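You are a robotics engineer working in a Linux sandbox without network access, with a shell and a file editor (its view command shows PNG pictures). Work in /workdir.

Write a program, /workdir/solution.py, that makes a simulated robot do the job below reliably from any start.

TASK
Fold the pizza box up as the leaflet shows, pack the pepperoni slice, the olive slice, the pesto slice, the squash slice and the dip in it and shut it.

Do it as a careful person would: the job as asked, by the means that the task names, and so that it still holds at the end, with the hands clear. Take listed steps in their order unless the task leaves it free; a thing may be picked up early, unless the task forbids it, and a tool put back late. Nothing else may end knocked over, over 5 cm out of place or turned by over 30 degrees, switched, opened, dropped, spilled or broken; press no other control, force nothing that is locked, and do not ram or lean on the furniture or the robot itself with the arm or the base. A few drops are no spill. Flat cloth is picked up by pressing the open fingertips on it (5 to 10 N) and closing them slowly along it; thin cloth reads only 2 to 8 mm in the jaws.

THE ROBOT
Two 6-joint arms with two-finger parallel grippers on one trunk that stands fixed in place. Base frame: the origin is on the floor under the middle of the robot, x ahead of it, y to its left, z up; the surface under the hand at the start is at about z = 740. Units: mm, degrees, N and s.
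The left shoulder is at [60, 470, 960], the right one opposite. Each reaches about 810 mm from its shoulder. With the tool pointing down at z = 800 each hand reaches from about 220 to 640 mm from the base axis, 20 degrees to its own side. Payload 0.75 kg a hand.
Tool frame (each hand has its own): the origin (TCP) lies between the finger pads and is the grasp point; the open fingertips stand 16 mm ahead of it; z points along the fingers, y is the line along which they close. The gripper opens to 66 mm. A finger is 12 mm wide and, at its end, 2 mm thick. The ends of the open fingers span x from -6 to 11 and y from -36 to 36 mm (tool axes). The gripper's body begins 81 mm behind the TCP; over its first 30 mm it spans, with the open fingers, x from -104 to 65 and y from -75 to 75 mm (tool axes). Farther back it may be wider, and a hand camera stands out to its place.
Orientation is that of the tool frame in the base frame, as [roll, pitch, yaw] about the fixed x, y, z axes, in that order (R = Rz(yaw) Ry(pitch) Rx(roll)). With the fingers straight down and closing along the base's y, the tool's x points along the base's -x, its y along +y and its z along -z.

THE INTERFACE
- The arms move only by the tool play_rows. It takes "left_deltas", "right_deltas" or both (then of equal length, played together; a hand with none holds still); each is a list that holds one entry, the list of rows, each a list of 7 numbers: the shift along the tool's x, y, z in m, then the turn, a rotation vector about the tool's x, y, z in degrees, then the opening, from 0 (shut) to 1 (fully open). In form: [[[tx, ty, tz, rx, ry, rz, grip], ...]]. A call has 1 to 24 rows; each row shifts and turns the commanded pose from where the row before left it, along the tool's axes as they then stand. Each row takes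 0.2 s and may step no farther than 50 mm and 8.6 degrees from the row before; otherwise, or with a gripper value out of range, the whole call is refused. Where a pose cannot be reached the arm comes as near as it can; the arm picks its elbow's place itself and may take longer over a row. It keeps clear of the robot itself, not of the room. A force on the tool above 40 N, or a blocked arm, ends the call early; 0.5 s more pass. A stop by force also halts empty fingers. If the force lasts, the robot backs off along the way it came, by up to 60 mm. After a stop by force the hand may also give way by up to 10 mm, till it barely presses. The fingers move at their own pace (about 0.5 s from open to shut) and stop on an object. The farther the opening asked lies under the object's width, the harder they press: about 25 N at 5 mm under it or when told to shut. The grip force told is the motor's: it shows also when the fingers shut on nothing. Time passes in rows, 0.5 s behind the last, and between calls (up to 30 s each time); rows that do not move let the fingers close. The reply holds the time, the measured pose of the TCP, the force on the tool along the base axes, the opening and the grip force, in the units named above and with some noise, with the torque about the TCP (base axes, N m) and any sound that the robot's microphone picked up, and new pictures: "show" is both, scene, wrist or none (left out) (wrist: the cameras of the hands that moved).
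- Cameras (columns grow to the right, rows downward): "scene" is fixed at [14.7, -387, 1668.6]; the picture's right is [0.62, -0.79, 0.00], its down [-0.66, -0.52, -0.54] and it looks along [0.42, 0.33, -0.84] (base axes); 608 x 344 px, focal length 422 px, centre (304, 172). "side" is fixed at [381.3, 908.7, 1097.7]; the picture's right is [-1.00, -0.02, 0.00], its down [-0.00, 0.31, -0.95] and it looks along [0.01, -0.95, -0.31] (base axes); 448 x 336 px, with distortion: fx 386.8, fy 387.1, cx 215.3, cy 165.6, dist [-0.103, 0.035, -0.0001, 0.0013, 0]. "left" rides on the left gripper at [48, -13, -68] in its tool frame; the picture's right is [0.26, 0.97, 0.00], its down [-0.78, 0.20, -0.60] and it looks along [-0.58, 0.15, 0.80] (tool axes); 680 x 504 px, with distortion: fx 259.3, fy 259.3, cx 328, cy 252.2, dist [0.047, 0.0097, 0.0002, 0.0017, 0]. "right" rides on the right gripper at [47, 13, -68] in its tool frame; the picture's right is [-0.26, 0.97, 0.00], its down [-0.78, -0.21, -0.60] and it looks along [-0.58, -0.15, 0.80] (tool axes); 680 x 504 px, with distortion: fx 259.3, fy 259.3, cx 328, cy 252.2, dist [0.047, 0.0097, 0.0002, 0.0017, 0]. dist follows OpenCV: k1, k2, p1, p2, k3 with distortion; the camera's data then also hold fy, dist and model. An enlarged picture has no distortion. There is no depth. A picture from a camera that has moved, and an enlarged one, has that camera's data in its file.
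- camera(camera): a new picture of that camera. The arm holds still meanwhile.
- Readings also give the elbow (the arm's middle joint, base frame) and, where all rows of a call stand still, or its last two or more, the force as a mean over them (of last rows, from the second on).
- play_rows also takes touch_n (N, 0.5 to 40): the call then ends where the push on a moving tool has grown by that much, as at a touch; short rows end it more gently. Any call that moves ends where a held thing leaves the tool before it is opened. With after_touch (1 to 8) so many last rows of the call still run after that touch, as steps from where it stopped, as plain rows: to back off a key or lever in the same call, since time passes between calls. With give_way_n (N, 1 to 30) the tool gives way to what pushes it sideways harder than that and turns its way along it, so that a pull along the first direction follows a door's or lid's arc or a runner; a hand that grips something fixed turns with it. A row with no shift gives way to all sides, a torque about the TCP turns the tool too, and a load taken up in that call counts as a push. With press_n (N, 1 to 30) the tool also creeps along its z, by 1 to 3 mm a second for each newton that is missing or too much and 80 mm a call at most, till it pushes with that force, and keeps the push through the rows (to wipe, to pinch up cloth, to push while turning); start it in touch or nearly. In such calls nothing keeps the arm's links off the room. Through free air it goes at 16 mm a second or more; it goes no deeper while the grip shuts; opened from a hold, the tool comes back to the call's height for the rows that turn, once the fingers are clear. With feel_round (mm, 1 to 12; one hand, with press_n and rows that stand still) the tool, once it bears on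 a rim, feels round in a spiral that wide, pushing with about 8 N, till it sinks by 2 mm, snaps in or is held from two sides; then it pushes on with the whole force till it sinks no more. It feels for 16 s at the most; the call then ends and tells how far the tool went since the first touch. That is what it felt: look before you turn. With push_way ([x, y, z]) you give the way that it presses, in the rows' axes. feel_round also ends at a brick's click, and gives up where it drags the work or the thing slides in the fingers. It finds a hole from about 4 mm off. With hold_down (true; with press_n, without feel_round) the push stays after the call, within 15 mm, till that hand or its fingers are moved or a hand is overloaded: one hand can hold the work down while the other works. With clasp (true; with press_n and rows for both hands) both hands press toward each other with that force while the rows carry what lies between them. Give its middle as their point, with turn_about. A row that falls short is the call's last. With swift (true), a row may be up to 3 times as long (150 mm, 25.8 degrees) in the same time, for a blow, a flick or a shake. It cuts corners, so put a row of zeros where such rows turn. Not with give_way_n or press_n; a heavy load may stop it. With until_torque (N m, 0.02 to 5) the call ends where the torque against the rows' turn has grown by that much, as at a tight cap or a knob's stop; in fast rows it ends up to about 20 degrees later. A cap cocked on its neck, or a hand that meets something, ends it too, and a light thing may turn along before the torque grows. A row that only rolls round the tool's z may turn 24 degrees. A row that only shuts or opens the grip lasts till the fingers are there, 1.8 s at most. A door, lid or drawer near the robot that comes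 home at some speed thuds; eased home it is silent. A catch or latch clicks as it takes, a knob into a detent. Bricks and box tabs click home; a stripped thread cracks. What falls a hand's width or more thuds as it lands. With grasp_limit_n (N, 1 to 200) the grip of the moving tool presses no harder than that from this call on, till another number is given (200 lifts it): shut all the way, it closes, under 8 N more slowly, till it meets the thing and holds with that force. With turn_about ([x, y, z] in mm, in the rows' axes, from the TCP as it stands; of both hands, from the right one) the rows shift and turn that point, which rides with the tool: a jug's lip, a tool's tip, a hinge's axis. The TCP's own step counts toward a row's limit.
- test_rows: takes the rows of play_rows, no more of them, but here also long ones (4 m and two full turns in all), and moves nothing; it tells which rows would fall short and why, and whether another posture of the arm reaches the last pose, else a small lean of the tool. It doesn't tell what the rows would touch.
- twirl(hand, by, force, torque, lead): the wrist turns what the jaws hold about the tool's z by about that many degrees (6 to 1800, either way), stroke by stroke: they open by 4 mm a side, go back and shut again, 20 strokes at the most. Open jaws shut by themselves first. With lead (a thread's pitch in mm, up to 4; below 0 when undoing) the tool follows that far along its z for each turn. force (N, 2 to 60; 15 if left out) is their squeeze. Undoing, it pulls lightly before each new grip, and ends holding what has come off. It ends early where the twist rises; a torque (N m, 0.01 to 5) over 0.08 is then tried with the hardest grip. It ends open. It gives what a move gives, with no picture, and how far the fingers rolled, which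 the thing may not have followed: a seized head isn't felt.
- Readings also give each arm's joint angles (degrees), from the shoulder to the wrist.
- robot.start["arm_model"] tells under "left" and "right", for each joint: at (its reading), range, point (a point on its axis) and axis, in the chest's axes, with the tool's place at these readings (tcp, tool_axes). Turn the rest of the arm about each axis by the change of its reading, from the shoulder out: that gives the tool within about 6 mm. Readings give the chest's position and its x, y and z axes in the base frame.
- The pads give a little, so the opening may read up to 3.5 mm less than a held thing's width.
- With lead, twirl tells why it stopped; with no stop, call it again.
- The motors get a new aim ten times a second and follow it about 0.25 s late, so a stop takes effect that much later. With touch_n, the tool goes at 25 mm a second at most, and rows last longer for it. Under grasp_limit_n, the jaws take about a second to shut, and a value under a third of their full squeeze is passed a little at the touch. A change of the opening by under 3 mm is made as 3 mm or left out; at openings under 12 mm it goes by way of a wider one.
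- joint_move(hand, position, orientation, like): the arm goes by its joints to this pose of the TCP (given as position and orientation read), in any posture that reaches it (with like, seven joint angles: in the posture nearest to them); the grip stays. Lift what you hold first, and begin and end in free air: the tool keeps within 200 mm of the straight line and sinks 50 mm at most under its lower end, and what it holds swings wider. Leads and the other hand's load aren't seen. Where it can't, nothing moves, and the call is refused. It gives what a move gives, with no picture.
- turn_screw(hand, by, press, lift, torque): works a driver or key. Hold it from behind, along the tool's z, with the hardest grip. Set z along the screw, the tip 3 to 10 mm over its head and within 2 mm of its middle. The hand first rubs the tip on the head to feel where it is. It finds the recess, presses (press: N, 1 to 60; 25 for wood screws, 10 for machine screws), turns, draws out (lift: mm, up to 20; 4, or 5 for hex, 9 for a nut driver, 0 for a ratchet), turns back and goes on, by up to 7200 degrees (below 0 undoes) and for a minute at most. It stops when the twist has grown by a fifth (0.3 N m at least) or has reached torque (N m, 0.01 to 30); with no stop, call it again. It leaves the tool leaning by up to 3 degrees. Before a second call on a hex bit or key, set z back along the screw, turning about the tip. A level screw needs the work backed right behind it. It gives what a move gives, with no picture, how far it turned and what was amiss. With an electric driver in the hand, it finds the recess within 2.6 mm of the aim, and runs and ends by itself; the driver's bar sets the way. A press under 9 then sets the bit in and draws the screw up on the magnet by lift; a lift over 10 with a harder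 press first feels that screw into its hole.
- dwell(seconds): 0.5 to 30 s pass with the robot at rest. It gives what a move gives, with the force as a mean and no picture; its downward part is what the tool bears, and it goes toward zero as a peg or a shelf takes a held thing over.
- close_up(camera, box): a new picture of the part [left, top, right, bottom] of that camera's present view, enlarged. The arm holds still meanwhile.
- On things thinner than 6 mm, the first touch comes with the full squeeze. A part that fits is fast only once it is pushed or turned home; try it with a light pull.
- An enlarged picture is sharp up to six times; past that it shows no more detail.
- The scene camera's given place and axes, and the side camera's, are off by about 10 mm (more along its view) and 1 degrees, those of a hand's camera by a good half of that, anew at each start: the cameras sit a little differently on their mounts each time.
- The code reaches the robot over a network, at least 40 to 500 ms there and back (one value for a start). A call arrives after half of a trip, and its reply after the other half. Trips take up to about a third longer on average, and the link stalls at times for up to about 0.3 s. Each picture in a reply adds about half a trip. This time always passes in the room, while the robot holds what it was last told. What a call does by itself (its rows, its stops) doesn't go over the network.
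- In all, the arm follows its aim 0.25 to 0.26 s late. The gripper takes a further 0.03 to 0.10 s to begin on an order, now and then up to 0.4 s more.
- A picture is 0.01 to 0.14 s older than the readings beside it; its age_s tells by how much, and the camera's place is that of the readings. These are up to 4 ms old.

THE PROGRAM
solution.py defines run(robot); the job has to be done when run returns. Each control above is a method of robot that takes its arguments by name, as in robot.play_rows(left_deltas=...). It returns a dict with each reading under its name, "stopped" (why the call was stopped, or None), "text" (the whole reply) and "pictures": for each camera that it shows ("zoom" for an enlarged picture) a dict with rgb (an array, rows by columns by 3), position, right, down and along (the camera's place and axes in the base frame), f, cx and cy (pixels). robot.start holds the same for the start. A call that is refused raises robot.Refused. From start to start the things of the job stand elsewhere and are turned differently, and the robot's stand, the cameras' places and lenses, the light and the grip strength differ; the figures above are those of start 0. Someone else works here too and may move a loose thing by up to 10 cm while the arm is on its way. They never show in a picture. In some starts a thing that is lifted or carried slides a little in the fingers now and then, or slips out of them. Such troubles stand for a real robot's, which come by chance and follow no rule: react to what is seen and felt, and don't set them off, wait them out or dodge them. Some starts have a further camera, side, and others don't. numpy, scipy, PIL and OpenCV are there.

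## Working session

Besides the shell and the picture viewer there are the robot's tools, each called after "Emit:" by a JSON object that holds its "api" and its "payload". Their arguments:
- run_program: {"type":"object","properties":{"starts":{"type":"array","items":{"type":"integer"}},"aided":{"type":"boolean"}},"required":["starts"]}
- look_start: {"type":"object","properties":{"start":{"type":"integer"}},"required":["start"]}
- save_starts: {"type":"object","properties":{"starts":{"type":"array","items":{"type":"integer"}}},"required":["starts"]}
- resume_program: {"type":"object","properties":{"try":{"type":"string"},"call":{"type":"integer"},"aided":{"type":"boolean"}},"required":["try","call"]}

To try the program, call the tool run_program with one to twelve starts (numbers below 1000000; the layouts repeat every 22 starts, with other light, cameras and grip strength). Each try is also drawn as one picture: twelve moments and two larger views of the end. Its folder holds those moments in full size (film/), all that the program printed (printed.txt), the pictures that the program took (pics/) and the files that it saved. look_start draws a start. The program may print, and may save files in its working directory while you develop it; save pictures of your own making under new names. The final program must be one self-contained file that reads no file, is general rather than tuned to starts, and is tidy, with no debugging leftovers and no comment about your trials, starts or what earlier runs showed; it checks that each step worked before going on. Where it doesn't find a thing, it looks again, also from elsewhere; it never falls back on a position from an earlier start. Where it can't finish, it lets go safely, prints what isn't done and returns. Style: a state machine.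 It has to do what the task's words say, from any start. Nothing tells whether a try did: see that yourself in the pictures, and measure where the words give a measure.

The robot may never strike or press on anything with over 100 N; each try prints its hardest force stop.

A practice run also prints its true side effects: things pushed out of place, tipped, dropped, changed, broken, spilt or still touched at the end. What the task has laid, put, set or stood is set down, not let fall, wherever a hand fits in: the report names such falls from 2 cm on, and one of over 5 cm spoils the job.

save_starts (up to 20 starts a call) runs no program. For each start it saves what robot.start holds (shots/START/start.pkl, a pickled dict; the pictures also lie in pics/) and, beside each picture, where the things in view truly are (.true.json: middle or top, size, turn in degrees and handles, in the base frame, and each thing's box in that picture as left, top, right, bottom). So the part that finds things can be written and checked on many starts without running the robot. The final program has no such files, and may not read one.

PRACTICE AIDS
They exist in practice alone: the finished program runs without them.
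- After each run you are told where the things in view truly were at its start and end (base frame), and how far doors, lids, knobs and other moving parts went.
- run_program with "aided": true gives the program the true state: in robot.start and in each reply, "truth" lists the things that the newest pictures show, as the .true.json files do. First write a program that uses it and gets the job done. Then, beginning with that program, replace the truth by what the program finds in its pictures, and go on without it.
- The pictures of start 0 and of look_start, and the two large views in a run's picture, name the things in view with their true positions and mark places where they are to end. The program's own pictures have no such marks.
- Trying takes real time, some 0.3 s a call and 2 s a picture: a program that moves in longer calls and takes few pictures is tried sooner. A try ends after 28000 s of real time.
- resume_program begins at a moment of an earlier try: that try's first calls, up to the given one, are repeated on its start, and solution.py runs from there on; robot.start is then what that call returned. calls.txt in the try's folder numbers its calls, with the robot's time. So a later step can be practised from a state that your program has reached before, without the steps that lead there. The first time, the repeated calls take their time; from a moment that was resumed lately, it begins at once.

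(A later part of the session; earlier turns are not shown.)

```bash
cd /workdir; cat src/h_job.py
```

```text
# ------------------------------------------------------------------ the job

BLANK_STATION = Frame(origin=[405, 70, FLOOR_Z])
BOX_STATION = Frame(origin=[395, -60, FLOOR_Z])
MIDDLE_V = 1.5
SLOTS = {"pepperoni slice": (-44, 37), "olive slice": (-44, -37), "pesto slice": (36, 37), "squash slice": (36, -37)}
LOOKOUT = Frame(origin=[-45, -30, CARD / 2])
OVERVIEWS = ((300, 330, 190, 0, 0, 0), (400, 300, 190, 0, 0, 0), (320, 430, 190, 0, 0, 0), (310, 190, 190, 0, 0, 0),
             (300, 70, 190, 0, 0, 0))
DOUBLE_WALL = ("front wall", "wall top", "inner wall")
LATCHED = DOUBLE_WALL + ("far side", "near side", "far front ear", "near front ear")
Flap = namedtuple("Flap", "point outward width facing pitch roll view hold least rest deepest station")
SQUEEZES = (10, 12, 8, 13, 10, 6)
FLAPS = {
    "far side": Flap((91.3, 60), 0, 50.3, -90, (0, -18), 15, -30, (-12, -55), 79, 86, 141, (402, 70)),
    "near side": Flap((-91.3, 68), 180, 50.3, -90, (0, -8), 15, -30, (12, -55), 79, 86, 141, (422, 70)),
    "far wing": Flap((86.2, 285), 0, 44.1, -90, (0, -12), 15, -50, (-15, 168), 82, 86, 170, (398, -65)),
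    "near wing": Flap((-86.2, 290), 180, 44.1, -90, (0, -4), 15, -50, (-5, 168), 82, 86, 170, (412, -65)),
    "lid flap": Flap((0, 329.5), 90, 43.0, 0, (0, 0), 25, -30, (0, 168), 66, 72, 168, (402, -65)),
}


class Job:
    """The steps of the job, with what is known of the box."""

    def __init__(self, robot):
        self.rig = Rig(robot)
        self.left, self.right = self.rig.left, self.rig.right
        scene = Picture(robot.start["pictures"]["scene"])
        self.place, self.angles = search_blank(scene), {}
        self.latched, self.board, self.foods = False, None, {}
        self.slots = {name: Frame(origin=[u, MIDDLE_V + v, CARD / 2]) for name, (u, v) in SLOTS.items()}
        self.slots["dip"] = Frame(rot_z(-90), [0, MIDDLE_V, CARD / 2])

    # -- seeing

    def see(self, arm, guesses, picture=None):
        """Update the box from a picture; `guesses` maps creases to the angles they may have.

        Returns the box's frame as this hand has to take it.
        """
        picture = picture or self.rig.look(arm)
        picture.block(picture.frame.inverse(self.board(grid(BOARD[0] / 2 + 5, BOARD[1] / 2 + 5, 7.7).reshape(-1, 3) + 5 * UP)))
        loose = [name for name, panel in PANELS.items() if panel.parent in guesses]
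        hinges = {**{name: 1.5 for name in self.angles if not (self.latched and name in LATCHED)},
                  **{name: 5.0 for name in loose}, **{name: 12.0 for name in guesses}}
        options = [{**self.angles, **dict(zip(guesses, angles))} for angles in product(*guesses.values())]
        fit = best_fit(fit_box(picture, self.place, angles, (0.3, 1.5), (3, 8), hinges, (24, 14, 8, 4, 3, 3))
                       for angles in options)
        SEEN(self, arm, picture, fit)
        if not fit or len(fit.agree) < max(20, 0.3 * len(fit.expected)):
            raise Trouble("the box is not where it was")
        self.place, self.angles = fit.place, fit.angles
        return fit.seen

    def find_board(self):
        for view in OVERVIEWS:
            self.rig.travel({self.right: station(self.right, *view)})
            score, self.board = search_board(self.rig.look(self.right))
            LOG("board", score, self.board.origin, self.board.yaw)
            if score > 0.5:
                return True
        return False

    def standing(self, place):
        """The place, put at the height of what is under it: the box's floor, the board or the table."""
        in_box = np.abs(self.place.inverse(place.origin)[:2]).max() < 90
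        on_board = np.all(np.abs(self.board.inverse(place.origin)[:2]) < np.array(BOARD[:2]) / 2)
        return Frame(place.axes, [*place.origin[:2], TABLE_Z + (CARD if in_box else BOARD[2] * on_board)])

    def spot(self, name, picture, near, span):
        """Look for a food in a picture; returns whether it is there."""
        misfit, place = find_food(picture, FOODS[name], near, span)
        if self.standing(place).origin[2] != near.origin[2]:
            misfit, place = find_food(picture, FOODS[name], self.standing(place), 20)
        FOUND(name, misfit, place, picture)
        if misfit < MISFIT:
            self.foods[name] = place
        return misfit < MISFIT

    def hover_over(self, name):
        """Bring the right hand over a food, wherever it now is; returns the picture from there."""
        rig, arm = self.rig, self.right
        for view in (None,) + OVERVIEWS:
            if view:
                rig.travel({arm: station(arm, *view)})
                if not self.spot(name, rig.look(arm), Frame(origin=[420, -220, TABLE_Z + BOARD[2]]), 320):
                    continue
            while name in self.foods:
                last = self.foods.pop(name)
                rig.travel({arm: at_food(last, 85)}, 90)
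                picture = rig.look(arm)
                if self.spot(name, picture, last, 130) and norm(self.foods[name].origin - last.origin) < 20:
                    return picture
        raise Trouble(f"the {name} is nowhere to be seen")

    # -- holding and moving the box

    def press_pose(self, arm, box, spot, height=0.0, load=(0, 0, 0)):
        facing, tilt = away(arm), 20.0 if arm is self.left else 30.0 if box([*spot, 0])[1] > -60 else 15.0
        return way(box([*spot, CARD / 2 + 5 * sin(tilt) + height]), box.axes @ hand_axes(facing, -facing, tilt), load=load)

    def hold(self, arm, spot, force=HOLD_N):
        self.rig.travel({arm: self.press_pose(arm, self.place, spot, 60)})
        self.rig.move({arm: [self.press_pose(arm, self.place, spot, 6), self.press_pose(arm, self.place, spot),
                             self.press_pose(arm, self.place, spot, load=-force * UP)]}, step=15)
        NOTE("hold", arm)

    def let_go(self, arm):
        self.rig.move({arm: [raised(arm.goal, 0), raised(arm.goal, TABLE_Z + 70)]})

    def back_off(self, arm):
        self.let_go(arm)
        self.rig.move({arm: [way(arm.goal.tip + [0, -90 * arm.side, 30], arm.goal.axes)]}, step=40)

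    def park(self, arm):
        if norm(arm.goal.tip - station(arm, *PARKED).tip) > 10:
            self.rig.travel({arm: station(arm, *PARKED)})

    def drag(self, arm, spot, goal):
        """Slide the box to a place under pressed fingertips; it turns only while it slides, so turns go in a zigzag."""
        def there():
            return norm((goal.origin - self.place.origin) / [7, 15, 99]) < 1 and abs(goal.yaw - self.place.yaw) < 3

        for attempt in range(5):
            if attempt == 0 and there():
                return True
            self.park(self.right if arm is self.left else self.left)
            self.rig.travel({arm: self.press_pose(arm, self.place, spot, 110)})
            self.see(arm, {})
            if there():
                return True
            self.hold(arm, spot, 10)
            start, end = (self.press_pose(arm, box, spot, load=-10 * UP) for box in (self.place, goal))
            legs = 1 + int(np.clip(7 * abs(goal.yaw - self.place.yaw) - norm(end.tip - start.tip) + 25, 0, 280) // 35)
            stops = [between(start, end, k / legs) for k in range(legs + 1)]
            for k in range(1, legs):
                stops[k] = way(stops[k].tip + [0, 20 * (-1)**k, 0], stops[k].axes)
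            path = []
            for a, b in zip(stops, stops[1:]):
                load = 4.2 * (b.tip - a.tip) / max(norm(b.tip - a.tip), 10) - 10 * UP
                path += [way(a.tip, a.axes, load=load), way(b.tip, b.axes, load=load)]
            self.rig.move({arm: path}, step=10, swing=3, rest=1)
            axes = rot_z(self.place.yaw + wrap(Frame(arm.tcp.axes[:, [1, 0, 2]]).yaw - self.place.yaw, 180))
            self.place = Frame(axes, [*(arm.tip() - axes @ [*spot, 0])[:2], FLOOR_Z])
            self.rig.move({arm: [way(arm.tip() + UP * height, arm.goal.axes) for height in (0, 30)]})
        return False

    # -- steps

    def survey(self):
        rig, survey = self.rig, Survey([self.left, self.right], self.place)
        rig.jump(self.right, station(self.right, *PARKED))
        rig.jump(self.left, station(self.left, *SURVEY[0]))
        for arm in (self.left, self.right):
            for view in SURVEY:
                rig.travel({arm: station(arm, *view)})
                survey.add(arm, arm.joints, rig.look(arm))
            self.park(arm)
        good = survey.finish()
        self.place = survey.place
        LOG(list(good.values()), self.left.offsets, self.right.offsets)
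        return min(good.values()) >= 4

    def place_blank(self):
        return self.drag(self.left, (0, 60), BLANK_STATION)

    def fold_flap(self, name):
        rig, arm, flap = self.rig, self.left, FLAPS[name]

        def stance(box, pitch):
            return Stance(box, flap.point, flap.outward, flap.facing, pitch)

        def hover(pitch):
            rig.travel({arm: stance(self.place, pitch).at(0, flap.view, 85)}, 85)

        def look(pitch, *angles):
            hover(pitch)
            return stance(self.see(arm, {name: angles}), pitch)

        if not self.drag(self.left, (0, 40), Frame(origin=[*flap.station, FLOOR_Z])):
            return False
        for squeeze in SQUEEZES + (None,):
            near = look(flap.pitch[0], self.angles.get(name, 0) + 3)
            if self.angles[name] > 7:
                break
            if squeeze is None:
                return False
            pinch_up(rig, arm, near, flap.width, 36, squeeze)
        hover(flap.pitch[1])
        self.hold(self.right, flap.hold)
        near = look(flap.pitch[1], self.angles[name])
        depth = flap.rest / KEPT_SHARE + SPRING
        for _ in range(3):
            start = self.angles[name]
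            reached = push_over(rig, arm, near, flap.width, flap.roll, start, min(flap.deepest, depth), 8 * (depth > flap.deepest))
            near = look(flap.pitch[1], KEPT_SHARE * (reached - SPRING), start)
            if self.angles[name] > flap.least:
                break
            depth += min(12, (flap.rest - self.angles[name]) / KEPT_SHARE)
        self.back_off(self.right)
        return self.angles[name] > flap.least

    def fold_ear(self, name):
        rig, side, end = self.rig, 1 if "far" in name else -1, 1 if "back" in name else -1
        arm, other = (self.left, self.right) if end > 0 else (self.right, self.left)

        def stance(box, height):
            u = 91.3 + height * cos(self.angles[PANELS[name].parent])
            return Stance(box, (side * u, end * 92.8), 90 - 90 * side, away(arm), 15 + 10 * (side > 0))

        def look(*angles):
            rig.travel({arm: stance(self.place, 0).at(0, -25, 95)}, 80)
            return self.see(arm, {name: angles, PANELS[name].parent: [self.angles[PANELS[name].parent]]})

        if not other.goal.load.any():
            rig.travel({arm: stance(self.place, 0).at(0, -25, 95)}, 80)
            self.hold(other, (0, -end * 45))
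        seen = look(self.angles.get(name, 0))
        if self.angles[name] < 35:
            start_ear(rig, arm, stance(seen, 8), end * side, self.angles[name])
            seen = look(55, self.angles[name])
        if self.angles[name] >= 35:
            wrap_ear(rig, arm, stance(seen, 22), end * side, self.angles[name], 15, 1)
            look(85, self.angles[name])
        return self.angles[name] > 78

    def front_stance(self, guesses):
        arm = self.right
        self.rig.travel({arm: Stance(self.place, (0, -95.7), -90, 0).at(0, 70, 125)}, 80)
        return Stance(self.see(arm, guesses), (0, -95.7), -90, 0)

    def raise_front_wall(self):
        rig, arm = self.rig, self.right
        near = self.front_stance({})
        for squeeze in SQUEEZES + (None,):
            raised_by = self.angles.get("inner wall", 0) + self.angles.get("wall top", 0)
            if raised_by > 7:
                break
            if squeeze is None:
                return False
            pinch_up(rig, arm, Stance(near.frame, (53.4, 0), 0, 90, -18), 51.9, 40, squeeze)
            near = self.front_stance({"inner wall": [7], "wall top": [2]})
        raise_front(rig, arm, near)
        self.front_stance({"front wall": [45, 0], "inner wall": [8], "wall top": [3]})
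        return self.angles["front wall"] > 30

    def tuck_inner_wall(self):
        rig, left, right = self.rig, self.left, self.right
        square_wall(rig, right, Stance(self.place, (91.3, -50), 0, -90, 25))
        rig.travel({right: Stance(self.place, (0, -95.7), -90, 0).at(0, 70, 125)}, 80)
        self.let_go(left)
        rig.travel({left: Stance(self.place, (-91.3, 40), 180, 90, 15).at(0, -25, 95)}, 80)
        side = Stance(self.see(left, {}), (-91.3, 40), 180, 90, 15)
        brace_wall(rig, left, side, 22)
        front = Stance(self.front_stance({"near side": [91]}).frame, (0, 12), 0, 90)
        roll_inner_wall(rig, right, front, [self.angles[name] for name in DOUBLE_WALL])
        unbrace_wall(rig, left, side)
        self.angles.update({"front wall": 90, "wall top": 72, "inner wall": 108, "far side": 89, "near side": 91})
        self.press_tabs_home(front)
        rig.move({right: [double_wall(front, 30), raised(double_wall(front, 30), TABLE_Z + 80)]})
        self.park(right)
        self.see(left, {"front wall": [90, 50], "wall top": [90, 45], "inner wall": [90, 60]})
        if self.angles["front wall"] < 80:
            return False
        self.angles.update(dict.fromkeys(LATCHED, 90))
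        self.latched = True
        return True

    def press_tabs_home(self, front):
        """Press on the squeezed wall's top and ease the squeeze, till the tabs click into their slots."""
        rig, left, right = self.rig, self.left, self.right

        def top(box, v, z, force=0.0):
            return way(box([-68, v, z]), box.axes @ hand_axes(-90, -5, 30), 4, load=-force * UP, jaw=3)

        clear = self.place([-40, 90, 100])
        rig.move({left: [way(clear, left.goal.axes), way(clear, top(self.place, 0, 0).axes)]}, swing=8, by_joints=True)
        rig.move({left: [top(self.place, -10, 100)]}, rest=1)
        rig.check(left)
        box = self.see(left, {})
        for v in (-91, -93, -88):
            rig.move({left: [top(box, v, 85), top(box, v, 63)]}, rest=1)
            rig.settle(left)
            heard = rig.move({left: [top(box, v, 54.5), top(box, v, 54.5, 27)]}, step=4, rest=2)["text"]
            NOTE("press", left)
            for jaw, roll in ((0, -7), (10, -7), (10, 0)):
                heard += rig.move({right: [double_wall(front, jaw, roll)]}, swing=3, rest=3)["text"]
                NOTE("eased", right, front)
            rig.move({left: [top(box, v, 54.5), top(box, v, 70)]}, step=10)
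            if "click" in heard:
                break
            rig.move({right: [double_wall(front, 0)]}, rest=6, grasp_limit_n=25)
        rig.move({left: [top(box, -10, 100)]})

    def lid_view(self, guesses):
        self.rig.travel({self.left: way(self.place([-90, 250, 230]), self.place.axes @ hand_axes(0, -90, 15), 3)}, 0)
        return Stance(self.see(self.left, guesses), (0, 95.7), 90, 0)

    def lid_height(self):
        return panel_frames(self.angles)["lid"]([0, 329.5, 0])[2]

    def raise_back_wall(self):
        rig, left = self.rig, self.left
        rig.travel({left: Stance(self.place, (0, 95.7), 90, 0).at(0, 200, 95)}, 85)
        self.hold(self.right, (0, -30), 12)
        stance = Stance(self.see(left, {"lid flap": [self.angles["lid flap"]]}), (0, 95.7), 90, 0)
        if self.lid_height() < 8:
            lift_lid(rig, left, stance, self.angles["lid flap"])
            self.lid_view({"back wall": [12, 0]})
        if self.lid_height() >= 8:
            get_under_lid(rig, left, stance, self.angles["back wall"], self.angles["lid"])
            stand_lid_up(rig, left, stance, self.angles["back wall"])
            let_lid_down(rig, left, stance)
            self.lid_view({"back wall": [28, 38, self.angles["back wall"]]})
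        self.let_go(self.right)
        return self.lid_height() > 75

    def pack(self, name):
        rig, arm, size = self.rig, self.right, FOODS[name].size
        slot = self.slots[name]

        def in_slot():
            off = (self.place @ slot).inverse @ self.foods[name]
            return norm(off.origin[:2]) < 9 and (size == TUB or abs(wrap(off.yaw, 180)) < 12)

        self.park(self.left)
        self.hover_over(name)
        if in_slot():
            return True
        start = self.foods[name]
        rig.move({arm: [at_food(start, 30)]}, rest=1)
        rig.settle(arm)
        rig.move({arm: [at_food(start, 6)]}, step=12, rest=1)
        rig.move({arm: [at_food(start, 6, 0)]}, rest=9, grasp_limit_n=3)
        NOTE("gripped", arm)
        if not 36 < arm.gap < 58:
            rig.move({arm: [at_food(start, 6)] * 3 + [at_food(start, 85)]})
            return False
        path = [at_food(start, 20, 0), at_food(start, TABLE_Z + 76 - start.origin[2], 0), at_food(self.place @ LOOKOUT, 74, 0)]
        rig.move({arm: path}, step=20, rest=1)
        NOTE("carried", arm)
        picture, held = rig.look(arm), arm.tcp @ tcp_of(at_food(Frame(), 6)).inverse
        misfit, found = find_food(picture, FOODS[name], held, 14)
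        slid = held.inverse(found.origin)[0] * (misfit < 0.8)
        FOUND(name, misfit, held.inverse @ found, picture)
        picture.block(picture.frame.inverse(held(block_corners(size) * 1.15 + [slid, 0, 0])))
        self.foods[name] = self.see(arm, {}, picture) @ slot
        goal = self.foods[name] @ Frame(origin=[-slid, 0, 0])
        rig.move({arm: [at_food(goal, 70, 0), at_food(goal, 30, 0)]}, step=15, swing=8, rest=1)
        rig.settle(arm)
        rig.move({arm: [at_food(goal, 4, 0)]}, step=6, rest=2)
        NOTE("set", arm)
        rig.move({arm: [at_food(goal, height, 61) for height in (4, 4, 4, 4, 25, 85)]}, step=15)
        self.foods[name] = Frame(self.place.axes, self.foods[name].origin)
        self.hover_over(name)
        return in_slot()

    def make_room(self):
        """Open the shut fingers between each pair of slices, which parts them and leaves room for the dip."""
        rig, arm = self.rig, self.right
        rig.travel({arm: at_food(self.place @ LOOKOUT, 100)}, 90)
        box = self.see(arm, {}) @ Frame(origin=[0, MIDDLE_V, CARD / 2])

        def inner_edge(name):
            """The v of a slice's corner next to the dip."""
            return (box.inverse @ self.foods[name])(-np.sign([*SLOTS[name], 0]) * SLICE / 2)[1]

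        for side in (-1, 1):
            pair = [name for name, (u, _) in SLOTS.items() if u * side > 0]
            for attempt in range(4):
                rig.move({arm: [at_food(box @ Frame(origin=[42 * side - 5, 0, 0]), 120, 0)]}, rest=8, grasp_limit_n=4)
                picture = rig.look(arm)
                if not all(self.spot(name, picture, self.foods[name], 45) for name in pair):
                    return False
                LOG("edges", [inner_edge(name) for name in pair])
                if inner_edge(pair[0]) - inner_edge(pair[1]) > 57:
                    break
                if attempt == 3:
                    return False
                u, v, _ = np.mean([box.inverse(self.foods[name].origin) for name in pair], 0)
                gap, goal = (box @ Frame(origin=[u + 5 - side * (3 + 4 * attempt), across, 0]) for across in (v, 0))
                rig.move({arm: [at_food(gap, 90, 0), at_food(gap, 28, 0)]}, rest=1)
                rig.settle(arm)
                jaws = [12, 20, 28, 36] + [44 + 2 * attempt] * 3
                rig.move({arm: [at_food(gap, 3.5, 0)] + [at_food(goal, 3.5, jaw) for jaw in jaws]}, step=6)
                NOTE("parted", arm)
                rig.move({arm: [at_food(goal, height, 30) for height in (3.5, 3.5, 60)]})
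        edges = np.array([inner_edge(name) for name in SLOTS])
        self.slots["dip"].origin[1] = MIDDLE_V + (edges[edges > 0].min() + edges[edges < 0].max()) / 2
        return True

    def shut_lid(self):
        """Push the lid over from behind, while the right hand pins the box by its front wall and guides the flap in."""
        rig, left, right = self.rig, self.left, self.right
        rig.travel({right: on_front_wall(self.place, 38, 50)})
        box = self.see(right, {})
        stance = self.lid_view({"back wall": [self.angles["back wall"]]})
        rig.move({right: [on_front_wall(box, 38, 8)]}, rest=1)
        rig.settle(right)
        rig.move({right: [on_front_wall(box, 38), on_front_wall(box, 38, force=12)]}, step=4)
        NOTE("anchor", right); LOG(tbox())
        get_under_lid(rig, left, stance, self.angles["back wall"], self.angles["lid"])
        stand_lid_up(rig, left, stance, self.angles["back wall"])

        def push(lid, force=1.0):
            return behind_lid(stance, 90, lid, np.interp(lid, [7, 65], [155, 130]), force=force)

        rig.move({left: [push(lid) for lid in (14, 21, 28, 35, 42, 49, 56, 62, 66)]})
        NOTE("lid", left, stance); LOG(tbox())
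        v = -89.0
        for lid, lean in ((66, 30), (66, 22), (67, 13), (71, 13), (75, 13), (79, 13), (83, 13)):
            rig.move({left: [push(lid, 1.5)], right: [on_front_wall(box, lean, force=12, v=v)]}, step=6, swing=4)
            behind = box.inverse(right.tcp([-2.5, 0, 16]))[1]
            v = np.clip(v - 91 - behind, -91, -82)
            NOTE("tuck l", left, stance); NOTE("tuck r %.1f %.1f" % (behind, v), right); LOG(tbox())
        rig.move({right: [on_front_wall(box, 18), on_front_wall(box, 25, 12), on_front_wall(box, 38, 25, v=-110), on_front_wall(box, 38, 60, v=-130)]})
        NOTE("free", left, stance)
        rig.move({left: [push(86, 1.5), push(91, 1.5), push(91, 8)]}, step=6, rest=15)
        NOTE("home", left, stance); LOG(tbox())
        rig.move({left: [push(91, 0), push(86, 0), raised(push(86, 0), TABLE_Z + 180)]}, step=12)
        rig.take(rig.robot.dwell(seconds=5))
        self.lid_view({"back wall": [90], "lid": [90, 75, 50], "lid flap": [90, 75]})
        return True

    def swap(self):
        self.back_off(self.right)
        return True


STATES = {
    "survey": (Job.survey,),
    "board": (Job.find_board,),
    "near side": (Job.fold_flap, "near side"),
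    "far side": (Job.fold_flap, "far side"),
    "far back ear": (Job.fold_ear, "far back ear"),
    "near back ear": (Job.fold_ear, "near back ear"),
    "swap": (Job.swap,),
    "far front ear": (Job.fold_ear, "far front ear"),
    "near front ear": (Job.fold_ear, "near front ear"),
    "front wall": (Job.raise_front_wall,),
    "inner wall": (Job.tuck_inner_wall,),
    "near wing": (Job.fold_flap, "near wing"),
    "far wing": (Job.fold_flap, "far wing"),
    "lid flap": (Job.fold_flap, "lid flap"),
    "back wall": (Job.raise_back_wall,),
    **{name: (Job.pack, name) for name in SLOTS},
    "room for the dip": (Job.make_room,),
    "dip": (Job.pack, "dip"),
    "shut": (Job.shut_lid,),
}
```

```bash
cd /workdir; cat dev/x_dev.py dev/build.py dev/lg.sh dev/mock.py dev/mock_x.py dev/off.py dev/ed.py dev/p2.py
```

```text
import pickle, io, base64, zlib, time, traceback
np.set_printoptions(precision=1,suppress=True,linewidth=200)
TRUTH={}; DEV={'n':0,'t':0,'k':0}
LOGF=open('log.txt','w')
def LOG(*a): print('[%d]'%DEV['n'],*a,file=LOGF,flush=True)
def short(n): return n.replace('pizza box ','').replace('left','near').replace('right','far').replace('lid wing','wing')
def abbr(n): return {'far wing':'fg','near wing':'ng'}.get(n) or abbr0(n)
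def abbr0(n): return ''.join(w[0] for w in n.split()) if ' ' in n else n
def tang(fresh=True): return ' '.join('%s=%.4g'%(abbr(n),t['now']) for n,t in TRUTH.items() if abs(t.get('now',0))>.6 and (not fresh or t['_n']==DEV['tn']))
def tbox():
    t=TRUTH.get('pizza box'); return (t['centre'][:2],t['yaw'],t['tilt']) if t else None
class Spy:
    def __init__(s,r): s.r=r; s.start=r.start; s.Refused=r.Refused; s.note(r.start)
    def note(s,r):
        if r.get('truth'): DEV['tn']=DEV['n']
        for t in r.get('truth',[]): TRUTH[short(t['name'])]=dict(t,_n=DEV['n'])
        DEV.update({h:np.array(r[h+'_ft_force']).round() for h in('left','right') if h+'_ft_force' in r})
        DEV['t']=r.get('time_s',DEV['t']); DEV.setdefault('tn',0)
    def __getattr__(s,k):
        def f(**kw):
            r=getattr(s.r,k)(**kw); DEV['n']+=1; s.note(r)
            x=[l for l in r['text'].split('\n') if l and not l.startswith(('time_s','left_','right_','chest','left joints','right joints'))]
            if k=='play_rows' and x: LOG('  TEXT',x)
            return r
        return f
def NOTE(tag,arm,st=None):
    if st is None: LOG(' ',tag,arm.tip(),'miss',arm.tip()-arm.goal.tip,'gap',arm.gap,arm.squeeze,'F',DEV[arm.name],'|',tang()); return
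    LOG(' ',tag,'o',st.tip(arm,1),'i',st.tip(arm,-1),'miss',st.frame.axes.T@(arm.tip()-arm.goal.tip),'gap',arm.gap,arm.squeeze,'F',DEV[arm.name],'|',tang())
def SEEN(job,arm,p,fit):
    DEV['k']+=1
    img=np.ascontiguousarray(p.rgb.clip(0,255).astype(np.uint8))
    pickle.dump((p.frame.axes,p.frame.origin,arm.mount.axes,arm.mount.origin,arm.gap,job.place.axes,job.place.origin,job.angles,{k:dict(v) for k,v in TRUTH.items()}),open('v%03d.pkl'%DEV['n'],'wb'))
    if fit:
        pts=p.frame.inverse(fit.seen(rim_points(fit.angles)))
        for (x,y),z in zip(p.project(pts),pts[:,2]):
            if z>15 and abs(x)<2000 and abs(y)<2000: cv2.circle(img,(int(round(x)),int(round(y))),1,(0,255,0),-1)
        LOG(' see',arm.name[0],len(fit.agree),len(fit.expected),fit.place.origin[:2],'%.1f'%fit.place.yaw,' '.join('%s=%.0f'%(abbr(n),a) for n,a in fit.angles.items()),'| T',tbox(),tang())
    cv2.imwrite('v%03d.jpg'%DEV['n'],img[...,::-1])
def dump_pic(p): return dict(p.__dict__,rgb=p.rgb.round().astype(np.uint8),frame=(p.frame.axes,p.frame.origin))
def FOUND(name,misfit,place,p):
    t=TRUTH.get(name,{}); LOG(' food',name,'%.2f'%misfit,place.origin,'%.0f'%place.yaw,'| T',t.get('centre'),t.get('yaw'),t.get('tilt'))
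    pickle.dump((name,dump_pic(p),(place.axes,place.origin),t),open('f%03d%s.pkl'%(DEV['n'],name[:3]),'wb'))
class P(pickle.Pickler):
    def persistent_id(s,o):
        if isinstance(o,Spy): return 'robot'
        if isinstance(o,type) and globals().get(o.__name__) is o and o.__module__==Frame.__module__: return o.__name__
def run(robot):
    spy=Spy(robot); names=list(STATES)
    if CKPT and robot.start['time_s']>1:
        class U(pickle.Unpickler):
            def persistent_load(s,k): return spy if k=='robot' else globals()[k]
        job,state,DEV['n'],T=U(io.BytesIO(base64.b64decode(CKPT))).load(); TRUTH.update(T); i=names.index(FROM or state); globals().get('PATCH',lambda j:0)(job)
    else: job=Job(spy); i=0
    tries=0
    while i<len(names):
        n=names[i]; P(open('ck%03d.pkl'%DEV['n'],'wb')).dump((job,n,DEV['n'],TRUTH)); LOG('STATE',n,'t=%.0f'%DEV['t'])
        try: ok=STATES[n][0](job,*STATES[n][1:])
        except Exception as e: LOG([(f.name,f.lineno) for f in traceback.extract_tb(e.__traceback__)],repr(e)[:200]); print('EXC',n,repr(e)[:200]); break
        LOG('END',n,ok,tang(False) if n in('inner wall','back wall','shut') else '',tbox())
        if ok:
            i+=1; tries=0
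            if n==UNTIL: break
        else:
            tries+=1
            if tries>=TRIES: print('FAILED',n); break
    P(open('ck%03d.pkl'%DEV['n'],'wb')).dump((job,names[min(i,len(names)-1)],DEV['n'],TRUTH))
    LOG('lag',job.left.lag.T.round(2).tolist(),job.right.lag.T.round(2).tolist())
    print('calls',DEV['n'],tang(False))
# usage: build.py [run[:start]/call] [from=state] [until=state] [tries=n] [extra=file]
import sys,glob,os,base64
o=dict(a.split('=') for a in sys.argv[1:] if '=' in a); ck=''
for a in sys.argv[1:]:
    if '=' not in a:
        r,c=a.split('/'); r,*st=r.split(':'); f=glob.glob(f'/workdir/runs/{int(r):03d}_*'+(f'start{st[0]}' if st else '')+f'/ck{int(c):03d}.pkl')[0]; ck=base64.b64encode(open(f,'rb').read()).decode(); print(f)
s=''.join(open(f'/workdir/src/{n}').read() for n in sorted(os.listdir('/workdir/src')) if n.endswith('.py') and n[0]<'z')
s+=open('/workdir/dev/x_dev.py').read()+f"\nCKPT={ck!r}; FROM={o.get('from')!r}; UNTIL={o.get('until')!r}; TRIES={o.get('tries',2)}\n"
if 'extra' in o: s+=open('/workdir/dev/'+o['extra']).read()
compile(s,'s','exec'); open('/workdir/solution.py','w').write(s)
#!/bin/bash
# lg.sh [run-dir-glob] [keep-regex of angle names] : compact log
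d=${1:-$(ls -d /workdir/runs/* | tail -1)}; [ -d "$d" ] || d=$(ls -d /workdir/runs/$1* | tail -1)
python3 - "$d" "${2:-}" <<'P'
import sys,re
keep=sys.argv[2].split(',') if sys.argv[2] else None
for l in open(sys.argv[1]+'/log.txt'):
    l=l.rstrip()
    if '] lag' in l: continue
    if keep and ' END ' not in l: l=re.sub(r'\b(\w+)=-?[\d.]+ ?',lambda m:m.group(0) if m.group(1) in keep+['t'] else '',l)
    print(re.sub(r' +',' ',l).replace('[ ','[').replace(' ]',']')[:240])
P
exec(open('off.py').read())
import itertools
def NOTE(*a): pass
def LOG(*a): pass
def SEEN(*a): pass
def tbox(): pass
s=start_of(8)
class R:
    start=s
    class Refused(Exception): pass
    dwell=staticmethod(lambda **k:None)
BODY=np.array([[x,y,z] for x,Y in((-104,25),(-60,25),(-25,75),(0,75),(25,75),(65,75),(65,0)) for y in(-Y,0,Y) for z in(-81,-111)],float)
BOXP=np.array([[x,y,z] for x in np.linspace(-104,65,8) for y in np.linspace(-75,75,7) for z in(-81,-111,-150)],float)
stat={}
def rec(k,v,mx=True):
    d=stat.setdefault(cur,{}); d[k]=(max if mx else min)(d.get(k,v),v)
aim0=Arm.aim
def aim(self,t):
    p=aim0(self,t); self.joints=self.wanted; self.gap=max(t.jaw,56 if t.load[2]<-15 and t.jaw<60 else 0); self.squeeze=10
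    rec('miss',norm(self.tip()-t.tip)); rec('reach'+self.name[0],norm(self.tcp([0,0,-WRIST_TO_TCP])-self.shoulder)); rec('q6',abs(self.wanted[5])); rec('q5',abs(self.wanted[4]),False)
    b=self.tcp(BODY); rec('xmin',b[:,0].min(),False); rec('xmax',b[:,0].max()); rec('zmin',b[:,2].min()-740,False)
    o=job.left if self is job.right else job.right
    q=o.tcp.inverse(self.tcp(BOXP)); d=np.linalg.norm(np.maximum(0,np.maximum([-104,-75,-150]-q,q-[65,75,-81])),axis=1).min(); rec('hands',d,False)
    return p
Arm.aim=aim
def play(self,poses,rest,options):
    n=len(next(iter(poses.values())))-1+rest; d=stat.setdefault(cur,{}); d['rows']=d.get('rows',0)+n
    for a,p in poses.items(): a.command=p[-1][0]
    return {'text':''}
Rig.play=play; Arm.learn=lambda s:None
def see(self,arm,guesses):
    self.angles.update({k:v[0]+5*(0<v[0]<7)+10*(v[0]>60) for k,v in guesses.items()}); self.angles.setdefault('lid',0); return self.place
Job.see=see
Rig.take=lambda s,r:r
def drag(self,arm,spot,goal):
    self.place=corrected(goal,[0,0,float(sys.argv[3]) if len(sys.argv)>3 else 0,float(sys.argv[1]),float(sys.argv[2]),0]); return True
Job.drag=drag
job=Job(R); cur='init'
for a in(job.left,job.right): w=station(a,*PARKED); a.wanted=a.solve(w); a.aim(w)
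job.place=corrected(BLANK_STATION,[0,0,float(sys.argv[3]) if len(sys.argv)>3 else 0,float(sys.argv[1]),float(sys.argv[2]),0])
DEV={'left':0,'right':0}
if os.environ.get('X'): exec(open(os.environ['X']).read())
if os.path.exists('mock_x.py'): exec(open('mock_x.py').read())
for cur in list(STATES)[1:]:
    ok=STATES[cur][0](job,*STATES[cur][1:]); print('%-15s'%cur,ok,' '.join('%s=%.0f'%kv for kv in stat.get(cur,{}).items()))
def NOTE(tag,arm,st=None):
    if cur in os.environ.get('ST','').split(','):
        o=job.left if arm is job.right else job.right
        q=o.tcp.inverse(arm.tcp(BOXP)); d=np.linalg.norm(np.maximum(0,np.maximum([-104,-75,-150]-q,q-[65,75,-81])),axis=1).min()
        print('   ',tag,arm.wanted.round(),'reach %.0f hands %.0f'%(norm(arm.tcp([0,0,-WRIST_TO_TCP])-arm.shoulder),d))
import pickle,sys,glob,json,time
from PIL import Image
import os
exec(''.join(open(f'/workdir/src/{n}').read() for n in sorted(os.listdir('/workdir/src')) if n.endswith('.py') and n[0]<'z'))
np.set_printoptions(precision=1,suppress=True,linewidth=200)
def rundir(n,st=None): return glob.glob(f'/workdir/runs/{int(n):03d}_*'+(f'start{st}' if st is not None else ''))[0]
def picdata(f):
    d=json.load(open(f[:-4]+'.json')); d['rgb']=np.array(Image.open(f).convert('RGB')); return d
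def start_of(n): return pickle.load(open(f'/workdir/shots/{n}/start.pkl','rb'))
def overlay(p,frame,angles={},col=(0,255,0),img=None):
    img=np.ascontiguousarray(p.rgb.clip(0,255).astype(np.uint8)) if img is None else img
    pts=p.frame.inverse(frame(rim_points(angles)))
    for (x,y),z in zip(p.project(pts),pts[:,2]):
        if z>15 and abs(x)<2000 and abs(y)<2000: cv2.circle(img,(int(round(x)),int(round(y))),1,col,-1)
    return img
def sheet(ims,cols,w,fn='/tmp/m.png'):
    ims=[cv2.resize(im,(w,int(im.shape[0]*w/im.shape[1])),interpolation=cv2.INTER_AREA) for im in ims]
    h=max(i.shape[0] for i in ims); rows=(len(ims)+cols-1)//cols; W=np.zeros((rows*h,cols*w,3),np.uint8)
    for k,i in enumerate(ims): W[k//cols*h:k//cols*h+i.shape[0],k%cols*w:k%cols*w+w]=i
    Image.fromarray(W).save(fn)
def load_pic(d):
    p=Picture.__new__(Picture); p.__dict__.update(d); p.rgb=p.rgb.astype(np.float32); p.frame=Frame(*p.frame); return p
def food_cases(run,st=None):
    for f in sorted(glob.glob(rundir(run,st)+'/f[0-9]*.pkl')):
        name,p,pl,t=pickle.load(open(f,'rb')); yield int(os.path.basename(f)[1:4]),name,load_pic(p),Frame(*pl),t
def sub(f,a,b,n=1):
    f='/workdir/src/'+f if '/' not in f else f
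    s=open(f).read(); assert s.count(a)>=1,(f,a); assert n==0 or s.count(a)==1,('multi',f,a); open(f,'w').write(s.replace(a,b))
def cut(f,a,b,new):
    f='/workdir/src/'+f if '/' not in f else f
    s=open(f).read(); i=s.index(a); j=s.index(b,i) if b else len(s); open(f,'w').write(s[:i]+new+s[j:])
def PATCH(job):
    job.slots = {name: Frame(origin=[u, MIDDLE_V + v, CARD / 2]) for name, (u, v) in SLOTS.items()}
    job.slots["dip"] = Frame(rot_z(-90), [0, MIDDLE_V, CARD / 2])
    if not getattr(job,'board',None): job.foods={}; job.board=None; job.find_board()
```

```bash
cd /workdir/dev; python3 build.py tries=3; nproc
```

```text
2
```

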